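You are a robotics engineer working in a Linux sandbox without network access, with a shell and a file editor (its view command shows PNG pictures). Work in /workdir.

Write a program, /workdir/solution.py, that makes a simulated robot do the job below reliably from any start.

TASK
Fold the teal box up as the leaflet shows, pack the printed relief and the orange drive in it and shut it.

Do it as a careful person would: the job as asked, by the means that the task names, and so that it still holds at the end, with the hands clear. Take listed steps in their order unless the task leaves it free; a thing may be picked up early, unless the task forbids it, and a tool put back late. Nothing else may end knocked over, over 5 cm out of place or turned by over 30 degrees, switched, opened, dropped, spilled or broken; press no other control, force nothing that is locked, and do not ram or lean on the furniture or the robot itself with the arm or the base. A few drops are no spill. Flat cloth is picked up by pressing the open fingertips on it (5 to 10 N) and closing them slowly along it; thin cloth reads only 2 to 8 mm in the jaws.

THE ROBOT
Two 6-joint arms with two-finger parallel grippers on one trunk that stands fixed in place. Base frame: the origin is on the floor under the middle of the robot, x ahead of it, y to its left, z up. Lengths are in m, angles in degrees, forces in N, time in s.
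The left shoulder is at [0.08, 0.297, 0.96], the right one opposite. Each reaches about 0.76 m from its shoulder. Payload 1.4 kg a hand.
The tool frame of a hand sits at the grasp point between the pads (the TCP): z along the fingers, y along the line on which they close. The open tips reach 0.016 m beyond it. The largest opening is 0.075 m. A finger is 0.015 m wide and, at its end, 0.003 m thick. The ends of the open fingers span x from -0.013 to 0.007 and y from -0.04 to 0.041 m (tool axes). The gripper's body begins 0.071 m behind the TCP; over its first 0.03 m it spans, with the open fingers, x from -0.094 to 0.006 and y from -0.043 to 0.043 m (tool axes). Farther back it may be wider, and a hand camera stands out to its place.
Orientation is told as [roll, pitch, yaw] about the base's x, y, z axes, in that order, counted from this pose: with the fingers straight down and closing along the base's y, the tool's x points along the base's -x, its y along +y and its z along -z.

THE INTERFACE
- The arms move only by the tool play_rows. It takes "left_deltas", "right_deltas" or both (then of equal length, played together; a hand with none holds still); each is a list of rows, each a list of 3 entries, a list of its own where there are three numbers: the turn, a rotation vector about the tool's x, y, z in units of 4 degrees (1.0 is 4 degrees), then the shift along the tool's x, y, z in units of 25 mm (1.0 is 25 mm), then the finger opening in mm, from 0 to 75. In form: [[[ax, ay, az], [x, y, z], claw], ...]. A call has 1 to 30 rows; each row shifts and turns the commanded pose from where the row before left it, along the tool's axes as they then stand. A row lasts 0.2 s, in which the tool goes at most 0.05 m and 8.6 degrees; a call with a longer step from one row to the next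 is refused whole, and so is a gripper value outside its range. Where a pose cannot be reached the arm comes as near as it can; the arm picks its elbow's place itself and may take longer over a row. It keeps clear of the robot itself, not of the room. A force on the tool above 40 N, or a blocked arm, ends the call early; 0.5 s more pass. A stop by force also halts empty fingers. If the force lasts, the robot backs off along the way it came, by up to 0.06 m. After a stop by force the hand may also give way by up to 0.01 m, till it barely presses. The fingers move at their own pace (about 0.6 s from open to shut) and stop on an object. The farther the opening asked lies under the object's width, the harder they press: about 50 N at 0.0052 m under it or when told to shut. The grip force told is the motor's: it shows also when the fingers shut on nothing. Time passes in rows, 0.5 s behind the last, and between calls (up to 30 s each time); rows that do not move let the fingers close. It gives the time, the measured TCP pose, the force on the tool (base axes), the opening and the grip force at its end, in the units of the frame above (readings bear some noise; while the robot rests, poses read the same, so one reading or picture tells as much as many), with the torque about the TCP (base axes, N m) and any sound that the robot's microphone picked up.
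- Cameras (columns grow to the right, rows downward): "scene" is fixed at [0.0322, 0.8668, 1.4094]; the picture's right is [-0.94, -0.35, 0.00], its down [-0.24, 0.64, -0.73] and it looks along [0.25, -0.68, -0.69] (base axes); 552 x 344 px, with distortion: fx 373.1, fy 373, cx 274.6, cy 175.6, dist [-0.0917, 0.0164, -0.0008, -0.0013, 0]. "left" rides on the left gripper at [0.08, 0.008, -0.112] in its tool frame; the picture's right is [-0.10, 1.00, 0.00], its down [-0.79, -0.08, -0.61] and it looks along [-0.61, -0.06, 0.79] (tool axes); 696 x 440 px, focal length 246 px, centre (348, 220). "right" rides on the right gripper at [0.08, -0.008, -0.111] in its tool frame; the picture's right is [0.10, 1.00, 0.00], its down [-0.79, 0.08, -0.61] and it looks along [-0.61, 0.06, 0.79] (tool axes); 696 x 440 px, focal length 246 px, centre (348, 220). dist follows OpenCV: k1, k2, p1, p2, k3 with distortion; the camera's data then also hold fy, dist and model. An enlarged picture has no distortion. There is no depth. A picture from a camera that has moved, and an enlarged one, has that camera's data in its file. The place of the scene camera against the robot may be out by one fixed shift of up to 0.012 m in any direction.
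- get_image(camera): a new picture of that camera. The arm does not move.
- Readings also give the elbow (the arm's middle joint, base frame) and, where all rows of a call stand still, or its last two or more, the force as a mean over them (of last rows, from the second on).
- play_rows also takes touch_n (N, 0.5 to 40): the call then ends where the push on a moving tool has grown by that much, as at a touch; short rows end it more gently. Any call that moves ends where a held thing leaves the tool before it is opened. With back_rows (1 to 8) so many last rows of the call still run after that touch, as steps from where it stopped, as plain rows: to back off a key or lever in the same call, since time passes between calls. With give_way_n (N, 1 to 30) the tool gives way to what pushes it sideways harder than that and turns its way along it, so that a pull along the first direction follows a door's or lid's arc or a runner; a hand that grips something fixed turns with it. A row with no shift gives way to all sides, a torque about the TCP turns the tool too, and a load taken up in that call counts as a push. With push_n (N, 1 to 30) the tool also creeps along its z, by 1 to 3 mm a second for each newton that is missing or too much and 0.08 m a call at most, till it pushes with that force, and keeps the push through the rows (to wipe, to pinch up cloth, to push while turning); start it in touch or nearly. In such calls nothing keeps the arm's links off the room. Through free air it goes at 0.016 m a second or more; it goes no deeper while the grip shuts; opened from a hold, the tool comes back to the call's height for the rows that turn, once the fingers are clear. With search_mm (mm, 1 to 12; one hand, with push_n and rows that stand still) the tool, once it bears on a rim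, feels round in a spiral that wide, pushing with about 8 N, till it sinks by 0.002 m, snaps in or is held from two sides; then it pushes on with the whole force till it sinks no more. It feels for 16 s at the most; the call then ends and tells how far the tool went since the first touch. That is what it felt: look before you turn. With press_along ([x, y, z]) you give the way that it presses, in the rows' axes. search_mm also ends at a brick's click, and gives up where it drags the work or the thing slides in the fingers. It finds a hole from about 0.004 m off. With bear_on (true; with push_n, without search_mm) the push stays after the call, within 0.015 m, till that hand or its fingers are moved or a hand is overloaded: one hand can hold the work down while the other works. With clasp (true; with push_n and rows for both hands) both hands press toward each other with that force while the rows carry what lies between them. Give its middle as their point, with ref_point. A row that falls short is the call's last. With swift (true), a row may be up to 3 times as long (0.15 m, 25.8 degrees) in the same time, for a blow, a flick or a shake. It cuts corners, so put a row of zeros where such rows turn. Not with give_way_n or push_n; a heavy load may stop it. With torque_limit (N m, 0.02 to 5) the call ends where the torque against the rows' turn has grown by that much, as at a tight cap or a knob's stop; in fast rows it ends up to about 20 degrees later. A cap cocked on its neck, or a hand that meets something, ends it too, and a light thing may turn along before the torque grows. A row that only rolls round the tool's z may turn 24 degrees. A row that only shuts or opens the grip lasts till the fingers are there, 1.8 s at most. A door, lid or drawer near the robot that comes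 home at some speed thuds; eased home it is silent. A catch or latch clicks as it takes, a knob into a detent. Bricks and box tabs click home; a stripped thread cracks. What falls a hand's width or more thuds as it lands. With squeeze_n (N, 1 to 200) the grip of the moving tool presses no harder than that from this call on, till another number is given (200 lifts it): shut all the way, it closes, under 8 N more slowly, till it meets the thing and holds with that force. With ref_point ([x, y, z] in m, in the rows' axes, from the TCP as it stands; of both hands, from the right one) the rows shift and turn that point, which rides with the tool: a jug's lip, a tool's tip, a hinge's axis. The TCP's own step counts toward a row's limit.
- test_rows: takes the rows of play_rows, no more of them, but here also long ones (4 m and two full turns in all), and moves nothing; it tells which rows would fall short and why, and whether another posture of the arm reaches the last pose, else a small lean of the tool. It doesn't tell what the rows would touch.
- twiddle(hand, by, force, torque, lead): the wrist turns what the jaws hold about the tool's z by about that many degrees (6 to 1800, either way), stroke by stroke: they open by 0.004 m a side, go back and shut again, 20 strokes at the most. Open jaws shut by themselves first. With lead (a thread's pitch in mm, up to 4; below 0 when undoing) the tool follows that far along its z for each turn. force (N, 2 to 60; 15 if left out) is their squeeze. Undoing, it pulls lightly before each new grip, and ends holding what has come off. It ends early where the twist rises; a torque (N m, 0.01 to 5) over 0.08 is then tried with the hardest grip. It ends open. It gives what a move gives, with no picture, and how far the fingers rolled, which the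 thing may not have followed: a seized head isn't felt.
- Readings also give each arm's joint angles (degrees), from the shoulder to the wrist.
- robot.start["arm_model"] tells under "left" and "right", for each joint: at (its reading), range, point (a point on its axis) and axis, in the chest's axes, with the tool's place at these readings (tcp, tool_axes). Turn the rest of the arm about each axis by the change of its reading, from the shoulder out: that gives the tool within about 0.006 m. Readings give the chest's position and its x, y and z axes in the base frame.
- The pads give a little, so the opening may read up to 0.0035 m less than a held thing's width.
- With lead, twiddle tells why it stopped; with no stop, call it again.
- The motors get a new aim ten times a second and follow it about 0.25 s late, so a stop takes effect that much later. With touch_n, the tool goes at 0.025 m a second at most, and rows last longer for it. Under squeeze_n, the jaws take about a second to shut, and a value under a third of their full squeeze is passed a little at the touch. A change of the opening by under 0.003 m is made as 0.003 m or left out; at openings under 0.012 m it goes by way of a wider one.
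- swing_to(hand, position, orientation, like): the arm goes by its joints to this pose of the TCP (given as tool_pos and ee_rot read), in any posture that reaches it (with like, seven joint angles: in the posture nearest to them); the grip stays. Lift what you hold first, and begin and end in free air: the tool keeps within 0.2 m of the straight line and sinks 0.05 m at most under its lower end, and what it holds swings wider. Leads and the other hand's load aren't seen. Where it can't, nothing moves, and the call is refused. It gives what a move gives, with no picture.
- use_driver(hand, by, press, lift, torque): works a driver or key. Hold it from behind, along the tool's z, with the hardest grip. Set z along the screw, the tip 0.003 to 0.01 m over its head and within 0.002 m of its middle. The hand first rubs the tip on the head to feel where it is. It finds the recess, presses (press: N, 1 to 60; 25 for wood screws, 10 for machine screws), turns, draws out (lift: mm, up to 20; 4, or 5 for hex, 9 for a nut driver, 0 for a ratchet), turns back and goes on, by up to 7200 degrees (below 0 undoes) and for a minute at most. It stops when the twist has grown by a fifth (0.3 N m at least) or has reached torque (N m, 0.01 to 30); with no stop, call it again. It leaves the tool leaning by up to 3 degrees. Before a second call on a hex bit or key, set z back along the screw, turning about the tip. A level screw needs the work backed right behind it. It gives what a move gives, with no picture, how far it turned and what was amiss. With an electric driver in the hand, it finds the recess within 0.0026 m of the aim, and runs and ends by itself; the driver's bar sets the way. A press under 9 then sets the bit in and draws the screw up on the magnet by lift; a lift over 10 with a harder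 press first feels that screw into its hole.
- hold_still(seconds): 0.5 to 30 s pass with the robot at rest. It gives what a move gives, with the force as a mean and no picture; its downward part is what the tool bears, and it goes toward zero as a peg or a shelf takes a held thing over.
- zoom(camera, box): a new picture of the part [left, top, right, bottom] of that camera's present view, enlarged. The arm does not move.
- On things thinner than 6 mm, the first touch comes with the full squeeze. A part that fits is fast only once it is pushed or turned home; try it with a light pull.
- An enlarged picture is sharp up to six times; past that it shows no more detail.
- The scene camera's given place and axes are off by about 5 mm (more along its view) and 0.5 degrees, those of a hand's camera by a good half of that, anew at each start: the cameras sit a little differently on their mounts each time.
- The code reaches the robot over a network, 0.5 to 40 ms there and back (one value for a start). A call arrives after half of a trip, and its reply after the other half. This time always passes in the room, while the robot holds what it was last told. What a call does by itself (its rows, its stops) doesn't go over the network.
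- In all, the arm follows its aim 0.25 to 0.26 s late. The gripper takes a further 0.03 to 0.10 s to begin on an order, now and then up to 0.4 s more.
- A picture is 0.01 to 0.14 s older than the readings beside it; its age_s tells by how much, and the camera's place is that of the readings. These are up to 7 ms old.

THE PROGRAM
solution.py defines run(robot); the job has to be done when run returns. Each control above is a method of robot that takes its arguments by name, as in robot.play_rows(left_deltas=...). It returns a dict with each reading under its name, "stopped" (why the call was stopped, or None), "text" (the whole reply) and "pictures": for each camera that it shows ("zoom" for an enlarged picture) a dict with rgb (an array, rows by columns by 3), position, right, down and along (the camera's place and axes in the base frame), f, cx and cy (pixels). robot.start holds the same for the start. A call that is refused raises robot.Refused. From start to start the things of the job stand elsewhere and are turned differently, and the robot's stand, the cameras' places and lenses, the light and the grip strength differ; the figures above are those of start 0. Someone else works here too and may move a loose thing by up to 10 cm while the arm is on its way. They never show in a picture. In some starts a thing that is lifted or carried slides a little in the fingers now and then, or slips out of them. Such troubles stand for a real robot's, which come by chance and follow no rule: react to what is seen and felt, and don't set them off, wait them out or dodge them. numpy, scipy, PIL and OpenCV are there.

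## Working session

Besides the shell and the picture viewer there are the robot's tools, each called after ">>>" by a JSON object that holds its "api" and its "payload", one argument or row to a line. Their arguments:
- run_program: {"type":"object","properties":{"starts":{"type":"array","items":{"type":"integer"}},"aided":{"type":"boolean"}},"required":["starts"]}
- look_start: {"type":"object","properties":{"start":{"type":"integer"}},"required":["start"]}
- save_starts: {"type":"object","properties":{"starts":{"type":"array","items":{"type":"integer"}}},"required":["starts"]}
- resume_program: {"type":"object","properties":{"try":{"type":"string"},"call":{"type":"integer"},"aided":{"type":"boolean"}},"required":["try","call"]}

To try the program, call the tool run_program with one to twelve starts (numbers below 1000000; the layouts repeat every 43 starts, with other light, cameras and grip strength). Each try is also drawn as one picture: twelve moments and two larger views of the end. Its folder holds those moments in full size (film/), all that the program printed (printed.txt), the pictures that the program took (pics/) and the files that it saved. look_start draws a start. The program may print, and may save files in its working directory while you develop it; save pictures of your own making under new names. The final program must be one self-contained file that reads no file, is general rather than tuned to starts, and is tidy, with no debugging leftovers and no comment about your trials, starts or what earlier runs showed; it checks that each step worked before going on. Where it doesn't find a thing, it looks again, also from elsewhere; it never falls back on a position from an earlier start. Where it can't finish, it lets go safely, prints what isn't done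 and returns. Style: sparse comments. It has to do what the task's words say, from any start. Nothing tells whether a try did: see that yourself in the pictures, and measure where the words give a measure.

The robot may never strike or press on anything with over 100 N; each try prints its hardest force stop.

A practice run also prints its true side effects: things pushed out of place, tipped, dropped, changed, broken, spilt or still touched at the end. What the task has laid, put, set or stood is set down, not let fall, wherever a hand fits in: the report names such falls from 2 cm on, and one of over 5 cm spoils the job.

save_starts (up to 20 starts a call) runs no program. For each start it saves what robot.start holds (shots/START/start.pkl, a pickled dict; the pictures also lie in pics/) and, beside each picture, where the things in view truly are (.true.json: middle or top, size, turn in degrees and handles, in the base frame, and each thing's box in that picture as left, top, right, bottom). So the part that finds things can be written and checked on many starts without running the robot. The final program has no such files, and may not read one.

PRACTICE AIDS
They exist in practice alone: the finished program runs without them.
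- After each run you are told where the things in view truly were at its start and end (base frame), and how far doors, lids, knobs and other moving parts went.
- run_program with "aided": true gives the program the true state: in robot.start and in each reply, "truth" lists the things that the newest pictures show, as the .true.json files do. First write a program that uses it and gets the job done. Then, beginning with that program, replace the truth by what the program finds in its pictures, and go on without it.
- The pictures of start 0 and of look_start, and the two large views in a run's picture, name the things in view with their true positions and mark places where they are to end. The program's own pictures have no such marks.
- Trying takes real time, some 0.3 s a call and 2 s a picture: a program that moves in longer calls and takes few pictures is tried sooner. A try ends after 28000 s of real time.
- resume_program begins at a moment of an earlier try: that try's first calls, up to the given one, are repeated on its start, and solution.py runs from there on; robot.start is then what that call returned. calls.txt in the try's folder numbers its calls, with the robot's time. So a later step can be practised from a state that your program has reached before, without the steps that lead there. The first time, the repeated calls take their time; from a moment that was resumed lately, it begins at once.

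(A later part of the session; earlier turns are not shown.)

```bash
cd /workdir && ls && wc -l src/*.py
```

```text
__pycache__
cal1.pkl
cal1.py
cal2.py
cal3.py
chk.sh
conv.py
core.py
dev.py
dev0.py
flatfit.py
geo0.py
hist.py
kin.py
mall.sh
maps.py
maps2.py
mk
mock.py
mock2.py
mont.py
ov.py
p2.py
p3.py
pics
prim.py
rect0.py
runs
see.py
shots
solution.py
src
st
start0
t1.py
t10.py
t2.py
t3.py
t4.py
t5.py
t6.py
t7.py
t8.py
t9.py
tab.py
v
   94 src/a_geom.py
  275 src/b_vision.py
  107 src/b_world.py
  256 src/c_arm.py
  128 src/d_eyes.py
  213 src/e_things.py
   83 src/f_stage.py
  165 src/g_fold.py
  119 src/h_front.py
  131 src/i_lid.py
  125 src/j_job.py
 1696 total
```

```bash
cd /workdir && cat src/g_fold.py && cat src/d_eyes.py
```

```text
from f_stage import *


def ray(a):
    return np.array([cos(a), sin(a)])


class Folder(Stager):
    """The hand moves that bend the card."""

    def pin(self, arm, u, v, press, lean=35, roll=0, z=3):
        """Holds the card down with the shut fingertips."""
        options = [self.facing(arm, apply(self.box, [u, v, z]), lean + k, 0, -roll * arm.side) for k in (0, -5, 5, -10, 10, -15, 15, -20)]
        T = next((T for T in options if arm.margin(aim(T, 0, -press * Z), raised(T, 90)) > 4), options[0])
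        self.travel(arm, raised(T, 90), 0)
        self.go(arm, raised(T, 10))
        self.settle(arm, 3)
        self.go(arm, raised(T, -3), aim(T, 0, -press * Z), pace=4)

    def land(self, c, d, roll, height):
        self.go(c.arm, c.tips(-d, height, roll, 75))
        self.settle(c.arm)
        self.go(c.arm, c.tips(-d, 7, roll, 75), pace=9)

    def let_go(self, c, d, roll):
        gap = c.arm.opening
        way = ((roll, 10, 20, 12), (roll, 20, 35, 10), (roll - 4, 65, 70, 8), (roll / 2, 75, 75, 6))
        self.go(c.arm, *[c.tips(-d, 3, r, min(gap + wide, 75), (0, -force), shut=min(gap + wider, 75)) for r, wide, wider, force in way],
                c.tips(-d, 4, 7, 75, (0, -2)), c.tips(-d, 12, 0, 75))

    def catch(self, c, length, press=24):
        """Lifts a flat flap by friction on its edge. The inner tip slides on the card all the while, which keeps up the squeeze."""
        arm, d, origin = c.arm, 69 - length, c.origin
        self.land(c, d, -2.5, 12)
        self.go(arm, *[c.tips(-d, 3, -2.5, 75, (0, -force)) for force in (0, 5, press)],
                *[c.tips(-d, 3, -2.5, 69, (0, -press), shut=gap) for gap in (71, 67, 64, 64)], pace=2, squeeze_n=30)
        self.note(c, 'sq')
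        c.origin, way = origin + (c.where()[1, 0] - length) * c.way + (c.where()[0, 1] - 3) * Z, []
        for k, roll in enumerate((1, 5, 8.5, 12, 16, 21, 27)):
            gap = 65 - 3.2 * k
            d = (gap - np.sqrt(length ** 2 - ((gap - length) * sin(roll) + 2.5) ** 2)) / cos(roll)
            way.append(c.tips(-d, 3, roll, gap, (-2, -press), shut=gap - 1))
        self.go(arm, *way)
        self.note(c, 'roll')
        self.let_go(c, d, roll)
        c.origin = origin

    def pinch(self, c, length, angle, end, seconds, press=22, top=28):
        """Bends a flap further: one tip bears on the box, the other pad gets under the edge, the hand rolls."""
        arm, origin, d = c.arm, c.origin, min(69 - length * cos(angle), 44)
        gap = d + length * cos(angle) + 1.5 * sin(angle)

        def bear(roll, gap, shut=None, force=press):
            return c.tips(-d, 3, roll, gap, (0, -force), shut=shut)

        self.land(c, d, -1, length * sin(angle) + 12)
        self.go(arm, bear(-1, 75, force=0), bear(-1, 75, force=5), bear(-1, 75), *[bear(-1, gap, gap - 8)] * 4, pace=2, squeeze_n=5)
        self.note(c, 'sq')
        c.origin = origin + (c.where()[0] + [d, -3]) @ [c.way, Z]
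        lever = d + np.clip(arm.opening - gap, -6, 6)
        height = length * sin(angle) - 1.5 - 1.5 * cos(angle) + arm.opening * sin(1)
        way = []
        for roll in (*np.linspace(2, top, 9), top):
            rise = min(lever * sin(roll) + height + 1.5 * cos(roll), 0.9 * length)
            gap = lever * cos(roll) + np.sqrt(length ** 2 - rise ** 2) + 1.5 * sin(angle) - 1 - 2.5 * roll / top
            way.append(bear(roll, min(gap, arm.opening), gap))
        self.go(arm, *way, squeeze_n=14)
        self.note(c, 'roll')
        if rise > 0.82 * length:
            last = (lever * sin(end) + 1.5) / sin(end - top) - 2
            self.go(arm, *[bear(top, g) for g in np.linspace(gap, min(last, gap), 7)], squeeze_n=20)
            self.note(c, 'over')
        self.hold(seconds if rise > 0.82 * length else 2)
        self.let_go(c, d, top)
        c.origin = origin

    def overfold(self, c, length, angle, end, seconds, press=18):
        """Closes the jaws over a standing flap, to lay it in past the upright."""
        edge = length * cos(angle) + 1.5
        d = min(68 - edge, 56)

        def bear(roll, gap, force=press):
            return c.tips(-d, 3, roll, gap, (0, -force))

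        self.land(c, d, 0, length + 10)
        self.go(c.arm, bear(0, 75, 0), bear(0, 75), pace=2, squeeze_n=30)
        path = []
        for a in np.linspace(93, end, int((end - 93) / 7) + 2):
            s, z = 0.72 * length * ray(a) + 1.5 * ray(a - 90) + [d, -1.5]
            roll = min(a - 88, 28, atan2(z, s))
            path.append((roll, (d * sin(a) + 1.5 + 1.5 * cos(a)) / sin(a - roll)))
        self.go(c.arm, *[bear(0, gap) for gap in np.arange(d + edge, d + 3, -5)], *[bear(*k) for k in path])
        self.note(c, 'overfold')
        self.hold(seconds)
        self.go(c.arm, *[bear(roll, gap + 6, 10) for roll, gap in path[:2:-2]], bear(8, 70, 8), c.tips(-d, 8, 0, 75))

    def crease(self, name):
        """The crease of a flap that one hand can raise, and the flap's length."""
        s = -1 if name[-1] == '-' else 1
        at, way, flip, length = {'side': ([81.5 * s, 30], [s, 0], s, 41.8), 'wing': ([77.1 * s, 221], [s, 0], -s, 33.5),
                                 'flap': ([0, 292.5], [0, 1], 1, 32)}[name[:4]]
        return Crease(self, self.left, at, way, flip), length

    def flap_need(self, name):
        c, length = self.crease(name)
        way = [c.tips(length - 69, 3, -3, 75, (0, -22)), c.tips(-44, 3, 28, 50, (0, -22))]
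        return c.arm, way, c.origin + (length + 14) * c.way + np.outer([-15, 15], np.cross(Z, c.way))

    def raise_flap(self, name, wanted, enough, end, seconds):
        """Bends a flap again and again until it stays up."""
        (c, length), folds = self.crease(name), 0
        self.angles.setdefault(name, 0)
        self.lift(c.arm, 70)
        self.travel(c.arm, c.tips(-45, 75, 0, 75))
        self.look(c.arm, (name, 0, 110))
        for _ in range(11):
            angle = self.angles[name]
            if angle >= (enough if folds else wanted) or folds == 4:
                break
            if angle < 6:
                self.catch(c, length)
            elif angle < 48:
                self.pinch(c, length, angle, min(end, 135), seconds)
            else:
                self.overfold(c, length, angle, min(end + 4 * folds * (end > 150), 170), min(seconds * (1 + folds), 25))
                folds += 1
            self.go(c.arm, raised(c.arm.goal, 45), c.tips(-45, 75, 0, 75))
            self.look(c.arm, (name, 0, 110))
        if self.angles[name] < enough - 4:
            raise Trouble('the %s does not stay up' % name.strip('+-'))

    def push_ear(self, arm, su, sv, angle, end, seconds, r=36):
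        """Sweeps an ear inward with the shut fingers."""
        side, v = self.angle('side+' if su > 0 else 'side-'), sv * Y
        up, inward = su * cos(side) * X + sin(side) * Z, cos(side) * Z - su * sin(side) * X
        hinge = np.array([81.5 * su, 83.2 * sv, 1.5]) + 14 * up

        def at(a, lean, back=0):
            p = apply(self.box, hinge + r * (cos(a) * v + sin(a) * inward) + (6 + back) * (sin(a) * v - cos(a) * inward))
            return self.facing(arm, p, lean, -np.clip(wrap(sv * 90 + flat(self.box)[2] - arm.bearing(p)), -104, 104))

        lean = next((k for k in (0, 8, 16, 24, 32) if arm.margin(*[at(a, k) for a in (angle, 90, end)]) > 5), 40)
        start = at(angle, lean, 16 + 34 * cos(angle) * max(su * (inv(self.box) @ at(0, lean))[0, 0], 0))
        self.travel(arm, raised(start, 60), 0)
        self.go(arm, start)
        self.settle(arm, 2.5)
        self.go(arm, *[at(a, lean) for a in np.linspace(angle, end, int((end - angle) / 10) + 2)])
        self.note(None, 'ear %d' % lean)
        self.hold(seconds)
        self.go(arm, *[at(a, lean) for a in np.linspace(end, 60, 6)], raised(at(60, lean), 85))

    def fold_ears(self, sv, wanted, end, seconds):
        arm = self.left if sv > 0 else self.right
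        helper, names = self.other(arm), [('back ear' if sv > 0 else 'front ear') + k for k in '+-']
        self.lift(arm, 120)
        self.park(arm)
        self.pin(helper, 0, -105 * sv, 12)
        for su, name in zip((1, -1), names):
            for attempt in range(3):
                if self.angle(name) < wanted:
                    self.push_ear(arm, su, sv, self.angle(name), min(end + 5 * attempt, 170), seconds * (1 + attempt))
                    self.look(arm, (name, 0, 120))
        self.lift(helper, 100)
        if min(map(self.angle, names)) < wanted - 8:
            raise Trouble('an ear does not stay in')
from c_arm import *


class Watcher(Mover):
    """Keeps the box's place and hinge angles up to date from the hand cameras."""

    def __init__(self, robot):
        super().__init__(robot)
        self.box, self.angles, self.ground, self.views = None, {}, None, []

    def picture(self, arm, data=None):
        pic = Picture(data or self.call('get_image', camera=arm.hand)['pictures'][arm.hand])
        for part in arm.shape(arm.opening):
            pic.hide(inv(arm.TIP) @ arm.mount, part)
        if self.ground is None:
            self.views.append((pic, arm, arm.bent()))
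        return pic

    def look(self, arm, *scans, span=15):
        """Each scan is (hinge, low, high) or a list of options for hinges that may have moved far."""
        scans = [[{s[0]: a} for a in np.arange(s[1], s[2] + 1, 3)] if isinstance(s, tuple) else s for s in scans]
        for span in (span, 40, 120):
            pic = self.picture(arm)
            eye = arm.eye()
            fit = CARD.track(pic, inv(self.box) @ eye, self.angles, scans, span)
            if fit['count'] >= 35 and fit['share'] >= (0.45 if fit['count'] > 90 else 0.55):
                break
        else:
            raise Trouble('the box is not where it was expected')
        seen = eye @ inv(fit['T'])
        self.box = planar(*flat(seen))
        arm.fix = self.box @ inv(seen)
        arm.goal = arm.tip(arm.meant)
        self.angles = {k: max(a, 0) for k, a in fit['angles'].items()}
        return fit

    def facing(self, arm, p, lean=0, turn=0, roll=0):
        """A pose with the fingers down at p, leaning away from the arm's foot."""
        return pose(p, rot(Z, arm.bearing(p)) @ rpy(roll, -lean, 0) @ rot(Z, turn))

    def park(self, arm):
        self.travel(arm, self.facing(arm, np.array([290, 430 * arm.side, TABLE + 190])), 75)

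    def sight(self, arm, yaws, pic=None):
        """Finds the flat blank anywhere in this hand's picture."""
        pic = pic or self.picture(arm)
        fits = [CARD.refine(pic, inv(B) @ arm.eye(), {}, {}, (16, 12, 9, 6, 4, 3, 2, 2), (40, 40, 30, 5, 5, 8))
                for B in CARD.search(pic, arm.eye(), yaws)]
        return max((f for f in fits if f['count'] > 70 and f['share'] > 0.7), key=lambda f: f['count'], default=None)

    def find_box(self):
        arm = self.left
        yaws, spots = np.arange(-180, 180, 4), [(420, 220), (330, 30), (340, 360), (340, 190)]
        fit = self.sight(arm, yaws, self.picture(arm, self.robot.start['pictures'][arm.hand]))
        self.picture(self.right, self.robot.start['pictures']['right'])
        while not fit:
            if not spots:
                raise Trouble('the flat box is not to be seen')
            self.travel(arm, pose([*spots.pop(), TABLE + 260], rpy(0, -8, 0)), 75)
            fit = self.sight(arm, yaws)
        self.box = planar(*flat(arm.eye() @ inv(fit['T'])))
        return [(arm.bent(), fit)]

    def calibrate(self, arm, views):
        """Finds the arm's joint and camera errors from views of the flat blank."""
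        spots = apply(self.box, [[0, v, 0] for v in range(-60, 200, 20)])
        spot = spots[norm(spots[:, :2] - [380, 170 * arm.side], axis=1).argmin()]
        foot, known = arm.pivots[0] * [1, 1, 0], self.box
        out = unit(spot * [1, 1, 0] - foot)
        for back, height, lean, turn, roll in ((50, 150, 8, 0, 0), (120, 160, 5, 55, 0), (80, 105, 20, 20, -25),
                                               (80, 105, 20, -20, 25), (120, 125, 12, -55, 0)):
            for r in np.arange(min((spot - foot) @ out - back, 370 / max(out[0], 0.8)), 150, -10):
                T = self.facing(arm, foot + r * out + (TABLE + height) * Z, lean, turn, roll)
                if arm.margin(T) > 6:
                    self.travel(arm, T, 75)
                    fit = self.sight(arm, flat(self.box)[2] + np.arange(-12, 13, 3))
                    if fit:
                        views.append((arm.bent(), fit))
                        known = self.adjust(arm, views, known)
                    break
        if len(views) < 3:
            raise Trouble('the %s hand cannot see the box' % arm.hand)
        if arm is self.left:
            self.box = planar(*flat(known))
        arm.base = self.box @ inv(known)
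        arm.goal = arm.tip(arm.meant)

    def adjust(self, arm, views, box):
        """Fits the arm's errors and the box's place, as this arm would read it, to the views."""
        spread = np.array([1, 1, 1, 2.5, 2.5, 2.5, 2, 2, 3, 0.25, 0.25, 0.25, 99, 99, 3, 0.4, 0.4, 99])
        level = planar(*flat(box))
        roots = [np.linalg.cholesky(fit['H'] + 1e-6 * np.eye(6)).T / np.sqrt(fit['count']) / 0.2 for _, fit in views]

        def residuals(x):
            into = inv(level @ shift(x[12:]))
            misfit = [root @ unshift(into @ arm.eye(q, x[:12]) @ inv(fit['T'])) for root, (q, fit) in zip(roots, views)]
            return np.r_[np.ravel(misfit), x / spread]

        x = least_squares(residuals, np.r_[arm.error, np.zeros(6)], loss='soft_l1', f_scale=3).x
        arm.error = x[:12]
        arm.goal = arm.tip(arm.meant)
        return level @ shift(x[12:])

    def angle(self, *names):
        return sum(self.angles.get(name, 0) for name in names)


class Crease:
    """Hand poses in the plane across a crease: s runs outward from it, z up from the table."""

    def __init__(self, job, arm, at, way, flip, lean=0):
        self.job, self.arm, self.origin, self.way = job, arm, np.r_[at, 0.0], np.r_[way, 0.0]
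        self.flip, self.lean = flip, lean

    def tips(self, s, z, roll, gap, force=(0, 0), outer=False, shut=None):
        """Puts the inner (or outer) fingertip at s, z; a positive roll lifts the outer one."""
        across = self.way * cos(roll) + Z * sin(roll)
        R = frame(self.way * sin(roll) - Z * cos(roll), self.flip * np.cross(Z, self.way)) @ rot(Y, -self.lean)
        half = -gap / 2 if outer else gap / 2
        T = self.job.box @ pose(self.origin + s * self.way + z * Z + half * across, R)
        push = self.job.box[:3, :3] @ (force[0] * self.way + force[1] * Z)
        return aim(T, gap if shut is None else shut, push, -half * np.sign(R[:, 1] @ across))

    def where(self):
        """Measured (s, z) of the inner and the outer fingertip."""
        T = inv(self.job.box) @ self.arm.tip()
        half = T[:3, 1] * np.sign(T[:3, 1] @ self.way) * self.arm.opening / 2
        return (T[:3, 3] - self.origin + [-half, half]) @ np.c_[self.way, Z]
```

```bash
cd /workdir && cat src/a_geom.py src/c_arm.py
```

```text
"""Folds the teal mailer, packs the relief and the drive, and shuts it. Lengths are in mm."""
import itertools

import cv2
import numpy as np
from numpy.linalg import inv, norm
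from scipy.ndimage import map_coordinates
from scipy.optimize import least_squares
from scipy.spatial.transform import Rotation

TABLE = 740.0
X, Y, Z = np.eye(3)


class Trouble(Exception):
    pass


def sin(a):
    return np.sin(np.radians(a))


def cos(a):
    return np.cos(np.radians(a))


def atan2(y, x):
    return np.degrees(np.arctan2(y, x))


def wrap(a, period=360):
    return (a + period / 2) % period - period / 2


def unit(v):
    return np.asarray(v, float) / norm(v)


def rot(axis, a):
    x, y, z = axis
    K = np.array([[0, -z, y], [z, 0, -x], [-y, x, 0]])
    return np.eye(3) + sin(a) * K + (1 - cos(a)) * K @ K


def rotvec(R):
    return Rotation.from_matrix(R).as_rotvec(degrees=True)


def pose(p=(0, 0, 0), R=np.eye(3)):
    T = np.eye(4)
    T[:3, :3], T[:3, 3] = R, p
    return T


def shift(x):
    return pose(x[:3], Rotation.from_rotvec(x[3:], degrees=True).as_matrix())


def unshift(T):
    return np.r_[T[:3, 3], rotvec(T[:3, :3])]


def apply(T, P):
    return np.asarray(P, float) @ T[:3, :3].T + T[:3, 3]


def mix(A, B, t):
    turn = shift(np.r_[0, 0, 0, t * rotvec(A[:3, :3].T @ B[:3, :3])])[:3, :3]
    return pose(A[:3, 3] + t * (B[:3, 3] - A[:3, 3]), A[:3, :3] @ turn)


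def planar(x, y, yaw):
    return pose([x, y, TABLE], rot(Z, yaw))


def flat(T):
    return np.array([T[0, 3], T[1, 3], atan2(T[1, 0], T[0, 0])])


def raised(T, h):
    return pose(T[:3, 3] + h * Z, T[:3, :3])


def rpy(r, p, y):
    return rot(Z, y) @ rot(Y, p) @ rot(X, r) @ np.diag([-1.0, 1, -1])


def frame(z, x):
    y = unit(np.cross(z, x))
    return np.c_[np.cross(y, unit(z)), y, unit(z)]


def sample(image, px, fill=0.0):
    return map_coordinates(image, [px[..., 1], px[..., 0]], order=1, cval=fill)
from b_world import *


class Stopped(Trouble):
    pass


def aim(T, gap=None, force=(0, 0, 0), off=0):
    """A waypoint for the fingertips' middle, with a force to exert `off` along the closing line."""
    force = np.asarray(force, float)
    return T, gap, np.r_[force, np.cross(off * T[:3, 1], force)]


def moved(M, point):
    T, gap, wrench = point if isinstance(point, tuple) else aim(point)
    return M @ T, gap, (wrench.reshape(2, 3) @ M[:3, :3].T).ravel()


class Arm:
    """Kinematics of one soft arm. Forces are exerted by commanding the joints' spring deflection."""
    JOINTS = [0, 1, 3, 4, 5, 6]
    STIFF = np.radians([80e3, 80e3, 80e3, 10e3, 10e3, 10e3])
    SAG = np.array([0, 65, 80, 280, 350, 0]) * 1e-6
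    PLAY = np.array([0.14, 0.02, 0.02, 0.04, 0.07, 0.08])
    LAG = np.array([0.13, 0.35, 0.3, 0.22, 0.2, 0.22])
    MASS = np.array([1.3, 0.9, 0.45, 0.35, 0.7])
    TIP = pose([0, 0, 16])
    FINGER = np.array([(0, -6, 3), (27, -31, 6.5), (47, -49, 16), (60, -90, 27), (75, -90, 27)])

    def __init__(self, start, hand):
        model = start['arm_model'][hand]
        chest = pose(1000 * np.array(start['chest position']), np.array(start['chest axes']).T)
        self.hand, self.side = hand, 1 if hand == 'left' else -1
        self.zero, self.limits = np.array(model['at'])[self.JOINTS], np.array(model['range'], float)[self.JOINTS].T
        self.pivots = apply(chest, 1000 * np.array(model['point'])[self.JOINTS])
        self.axes = np.array([unit(chest[:3, :3] @ model['axis'][j]) for j in self.JOINTS])
        tool = Rotation.from_matrix(chest[:3, :3] @ np.array(model['tool_axes']).T).as_matrix()
        self.home = pose(apply(chest, 1000 * np.array(model['tcp'])), tool)
        self.error, self.base, self.fix = np.zeros(12), np.eye(4), np.eye(4)
        self.q, self.way = self.zero.copy(), np.zeros(6)
        self.read(start)
        self.mount = inv(self.chain(self.q)[0]) @ Picture(start['pictures'][hand]).T
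        self.gap = min(self.opening, 75)
        self.adopt()

    def chain(self, q):
        R, t, pivots, axes = np.eye(3), np.zeros(3), [], []
        for p, axis, angle in zip(self.pivots, self.axes, q - self.zero):
            pivots.append(R @ p + t)
            axes.append(R @ axis)
            turn = rot(axis, angle)
            t, R = t + R @ (p - turn @ p), R @ turn
        return pose(t, R) @ self.home, np.array(pivots), np.array(axes)

    def inverse(self, T, q, bounds=(-180, 180), weight=3.5):
        """weight: how many mm of miss a degree of miss counts for."""
        for _ in range(50):
            F, P, A = self.chain(q)
            miss = np.r_[T[:3, 3] - F[:3, 3], weight * rotvec(T[:3, :3] @ F[:3, :3].T)]
            if norm(miss) < 0.01:
                break
            J = np.vstack([np.radians(np.cross(A, F[:3, 3] - P)).T, weight * A.T])
            for _ in range(2):
                d = np.linalg.solve(J.T @ J + 0.003 * np.eye(6), J.T @ miss)
                J[:, (q <= bounds[0]) & (d < 0) | (q >= bounds[1]) & (d > 0)] = 0
            last, q = q, np.clip(q + d * min(1, 23 / (np.abs(d).max() + 1e-9)), *bounds)
            if np.abs(q - last).max() < 1e-3:
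                break
        return q, norm(miss)

    def read(self, reply):
        T = pose(1000 * np.array(reply[self.hand + '_tool_pos']), rpy(*reply[self.hand + '_ee_rot']))
        q = self.inverse(T, np.array(reply[self.hand + '_joint angles'])[self.JOINTS])[0]
        self.way, self.q = np.clip(self.way + (q - self.q) / 0.2, -1, 1), q
        self.force = np.array(reply[self.hand + '_wrist_force'])
        self.opening, self.grip = 1000 * reply[self.hand + '_finger_gap'], reply[self.hand + '_grip_force']

    def adopt(self):
        """Takes the measured posture as the commanded one."""
        self.sent, self.meant = self.q.copy(), self.q.copy()
        self.wrench, self.trim = np.zeros(6), np.zeros(6)
        self.goal = self.tip(self.meant)

    def weight(self, q):
        T, P, A = self.chain(q)
        centres = np.vstack([(P[1:5] + P[2:6]) / 2, P[5] + 40 * T[:3, 2]])
        moment = np.cumsum((centres * self.MASS[:, None])[::-1], 0)[::-1]
        lever = moment - np.cumsum(self.MASS[::-1])[::-1, None] * P[1:]
        return np.r_[0, (np.cross(lever, -9.81 * Z) * A[1:]).sum(1)]

    def bent(self):
        """The present posture with the links' give and the joints' play."""
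        d = self.sent - self.q
        load = self.STIFF * np.sign(d) * np.maximum(np.abs(d) - self.LAG, 0)
        return self.q + self.SAG * (self.weight(self.q) - load) - self.PLAY * self.way

    def tip(self, q=None):
        q = self.bent() if q is None else q + self.SAG * self.weight(q)
        return self.fix @ self.base @ self.chain(q + self.error[:6])[0] @ self.TIP

    def eye(self, q=None, error=None):
        q, error = self.bent() if q is None else q, self.error if error is None else error
        return self.base @ self.chain(q + error[:6])[0] @ self.mount @ shift(error[6:])

    def shape(self, gap):
        """Corners of the hand's convex parts, from the fingertips' middle."""
        rings = [[corners((x, 6), (s * gap / 2, s * (gap / 2 + thick)), (-h,)) for h, x, thick in self.FINGER] for s in (1, -1)]
        return [np.vstack(pair) for r in rings for pair in zip(r, r[1:])] + [corners((-94, 0), (-47, 47), (-125, -78))]

    def clearance(self, T, gap, P):
        """How far the hand and its camera stay from these points."""
        Q = apply(inv(T), P)
        x, y, h = Q[:, 0], np.abs(Q[:, 1]) - gap / 2, -Q[:, 2]
        back, thick = [np.interp(h, self.FINGER[:, 0], self.FINGER[:, k]) for k in (1, 2)]
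        fingers = np.max([-h, 0.75 * (back - x), x - 6, -y, y - thick], 0)
        return min(fingers.min(), norm(Q - [80, 0, -128], axis=1).min() - 26)

    def joints(self, T, near, weight=3.5):
        offset = self.error[:6] + self.SAG * self.weight(near)
        bounds = self.limits + offset + [[1, 1, 16, 1, 1, 1], [-1] * 6]
        q, miss = self.inverse(inv(self.fix @ self.base) @ T @ inv(self.TIP), near + offset, bounds, weight)
        return q - self.error[:6] - self.SAG * self.weight(q), miss

    def bearing(self, p):
        return atan2(*(p - self.pivots[0])[1::-1])

    def bias(self, q, wrench):
        F, P, A = self.chain(q)
        J = np.cross(A, (F @ self.TIP)[:3, 3] - P)
        bias = (J @ wrench[:3] + A @ wrench[3:]) * (1 / self.STIFF + self.SAG)
        return bias * min(1, 103 / (norm(np.radians(bias) @ J) + 1e-9))

    def posture(self, T, wrench=np.zeros(6)):
        """Joint angles for a pose, and their margin to the limits and the trunk (below zero if out of reach)."""
        turn = self.zero[0] + self.axes[0, 2] * (self.bearing(T[:3, 3]) - self.bearing(self.home[:3, 3]))
        for roll in (0, -85, 85):
            q, miss = self.joints(T, np.array([turn, 55, 80, 35, 90, roll]))
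            if miss < 0.1:
                sent = q + self.bias(q, wrench)
                wrist = min(self.chain(k)[1][3:, 0].min() for k in (q, sent))
                return q, min(*(sent - self.limits[0]), *(self.limits[1] - sent), q[2] - 28, wrist - 228)
        return q, -miss

    def margin(self, *points):
        return min(self.posture(*(p[::2] if isinstance(p, tuple) else (p,)))[1] for p in points)

    def command(self, T, gap, wrench):
        """Joint command for a waypoint, with a lead against the joints' friction. At a limit, the tilt yields."""
        q, miss = self.joints(T, self.meant)
        if miss > 0.1:
            q, miss = self.joints(T, self.meant, 0.4)
        if miss > 8:
            raise Stopped('the %s hand cannot reach there' % self.hand)
        if np.abs(q - self.meant).max() > 1e-3:
            self.trim = (self.LAG + self.PLAY) * np.tanh((q - self.meant) / 0.15)
        self.meant, self.goal, self.gap, self.wrench = q, T, gap, wrench
        return np.r_[np.clip(q + self.trim + self.bias(q, wrench), *self.limits), gap]

    def step(self, q0, q1):
        return unshift(inv(self.chain(q0[:6])[0]) @ self.chain(q1[:6])[0])

    def miss(self):
        return (self.tip() - self.goal)[:3, 3]


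class Mover:
    """Plays waypoints on the robot and keeps the arms' state."""

    def __init__(self, robot):
        self.robot = robot
        self.left, self.right = self.arms = Arm(robot.start, 'left'), Arm(robot.start, 'right')
        self.clicks = 0

    def other(self, arm):
        return self.right if arm is self.left else self.left

    def call(self, name, **arguments):
        try:
            reply = getattr(self.robot, name)(**arguments)
        except self.robot.Refused as refusal:
            raise Stopped('a call was refused: %s' % refusal)
        if 'left_tool_pos' in reply:
            for arm in self.arms:
                arm.read(reply)
        self.clicks += str(reply.get('heard')).count('click')
        return reply

    def hold(self, seconds):
        self.call('hold_still', seconds=seconds)

    def send(self, plans, **options):
        """Turns joint commands into rows that keep within the limits of a row."""
        rows, ends = {arm: [] for arm in plans}, {arm: [] for arm in plans}
        last = {arm: np.r_[arm.sent, plan[0][6]] for arm, plan in plans.items()}
        for commands in zip(*plans.values()):
            steps = [arm.step(last[arm], c) for arm, c in zip(plans, commands)]
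            n = int(max(max(norm(s[:3]) / 46, norm(s[3:]) / 8) for s in steps)) + 1
            for arm, c in zip(plans, commands):
                for q in np.linspace(last[arm], c, n + 1)[1:]:
                    s = arm.step(last[arm], q)
                    rows[arm].append([(s[3:] / 4).tolist(), (s[:3] / 25).tolist(), float(np.clip(q[6], 0, 75))])
                    ends[arm].append(q[:6])
                    last[arm] = q
        for i in range(0, len(rows[arm]), 30):
            for arm in plans:
                arm.sent = ends[arm][i:i + 30][-1]
            reply = self.call('play_rows', **{arm.hand + '_deltas': rows[arm][i:i + 30] for arm in plans}, **options)
            if reply.get('stopped') or 'out of reach' in reply.get('text', ''):
                for arm in plans:
                    arm.adopt()
                raise Stopped('a move was cut short: %s' % (reply.get('stopped') or 'out of reach'))

    def go(self, arm, *way, pace=35, **options):
        """Moves along straight lines through the waypoints, at most `pace` mm a row."""
        plan = []
        for point in way:
            T, gap, wrench = point if isinstance(point, tuple) else aim(point)
            T0, gap0, wrench0 = arm.goal, arm.gap, arm.wrench
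            gap = gap0 if gap is None else gap
            d = unshift(inv(T0) @ T)
            n = int(max(norm(d[:3]) / pace, norm(d[3:]) / 7, norm((wrench - wrench0)[:3]) / 5) - 1e-6) + 1
            for t in np.arange(1, n + 1) / n:
                plan.append(arm.command(mix(T0, T, t), gap0 + t * (gap - gap0), wrench0 + t * (wrench - wrench0)))
        self.send({arm: plan}, **options)

    def route(self, arm, T):
        """Poses on the way to T by the joints, never lower than the lower end."""
        q0, q1 = arm.meant, arm.posture(T)[0]
        fine = [arm.tip(q) for q in np.linspace(q0, q1, int(np.abs(q1 - q0).max() / 1.5) + 2)]
        floor, way = min(fine[0][2, 3], T[2, 3]), [fine[0]]
        for P, after in zip(fine[1:], fine[2:]):
            d = unshift(inv(way[-1]) @ after)
            if norm(d[:3]) > 38 or norm(d[3:]) > 6.9:
                way.append(raised(P, max(floor - P[2, 3], 0)))
        return way[1:] + [T]

    def travel(self, arm, point, gap=None):
        T, gap = point[:2] if isinstance(point, tuple) else (point, gap)
        self.go(arm, *[aim(P, gap) for P in self.route(arm, T)], pace=44)
        self.resync(arm)

    def resync(self, arm):
        """In free air: mends the record of the command where a stop has changed it."""
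        if np.abs(arm.q + arm.LAG * arm.way - arm.sent).max() > 1.3:
            goal, gap = arm.goal, arm.gap
            arm.adopt()
            arm.sent = arm.q + arm.LAG * arm.way
            self.go(arm, aim(goal, gap))

    def settle(self, arm, within=1.5):
        """In free air: trims the command until the tips are where they should be."""
        self.resync(arm)
        for _ in range(2):
            if norm(arm.miss()) > within:
                arm.trim = np.clip(arm.trim + 0.8 * (arm.meant - arm.q + arm.PLAY * arm.way), -1.1, 1.1)
                self.send({arm: [np.r_[np.clip(arm.meant + arm.trim, *arm.limits), arm.gap]]})
```

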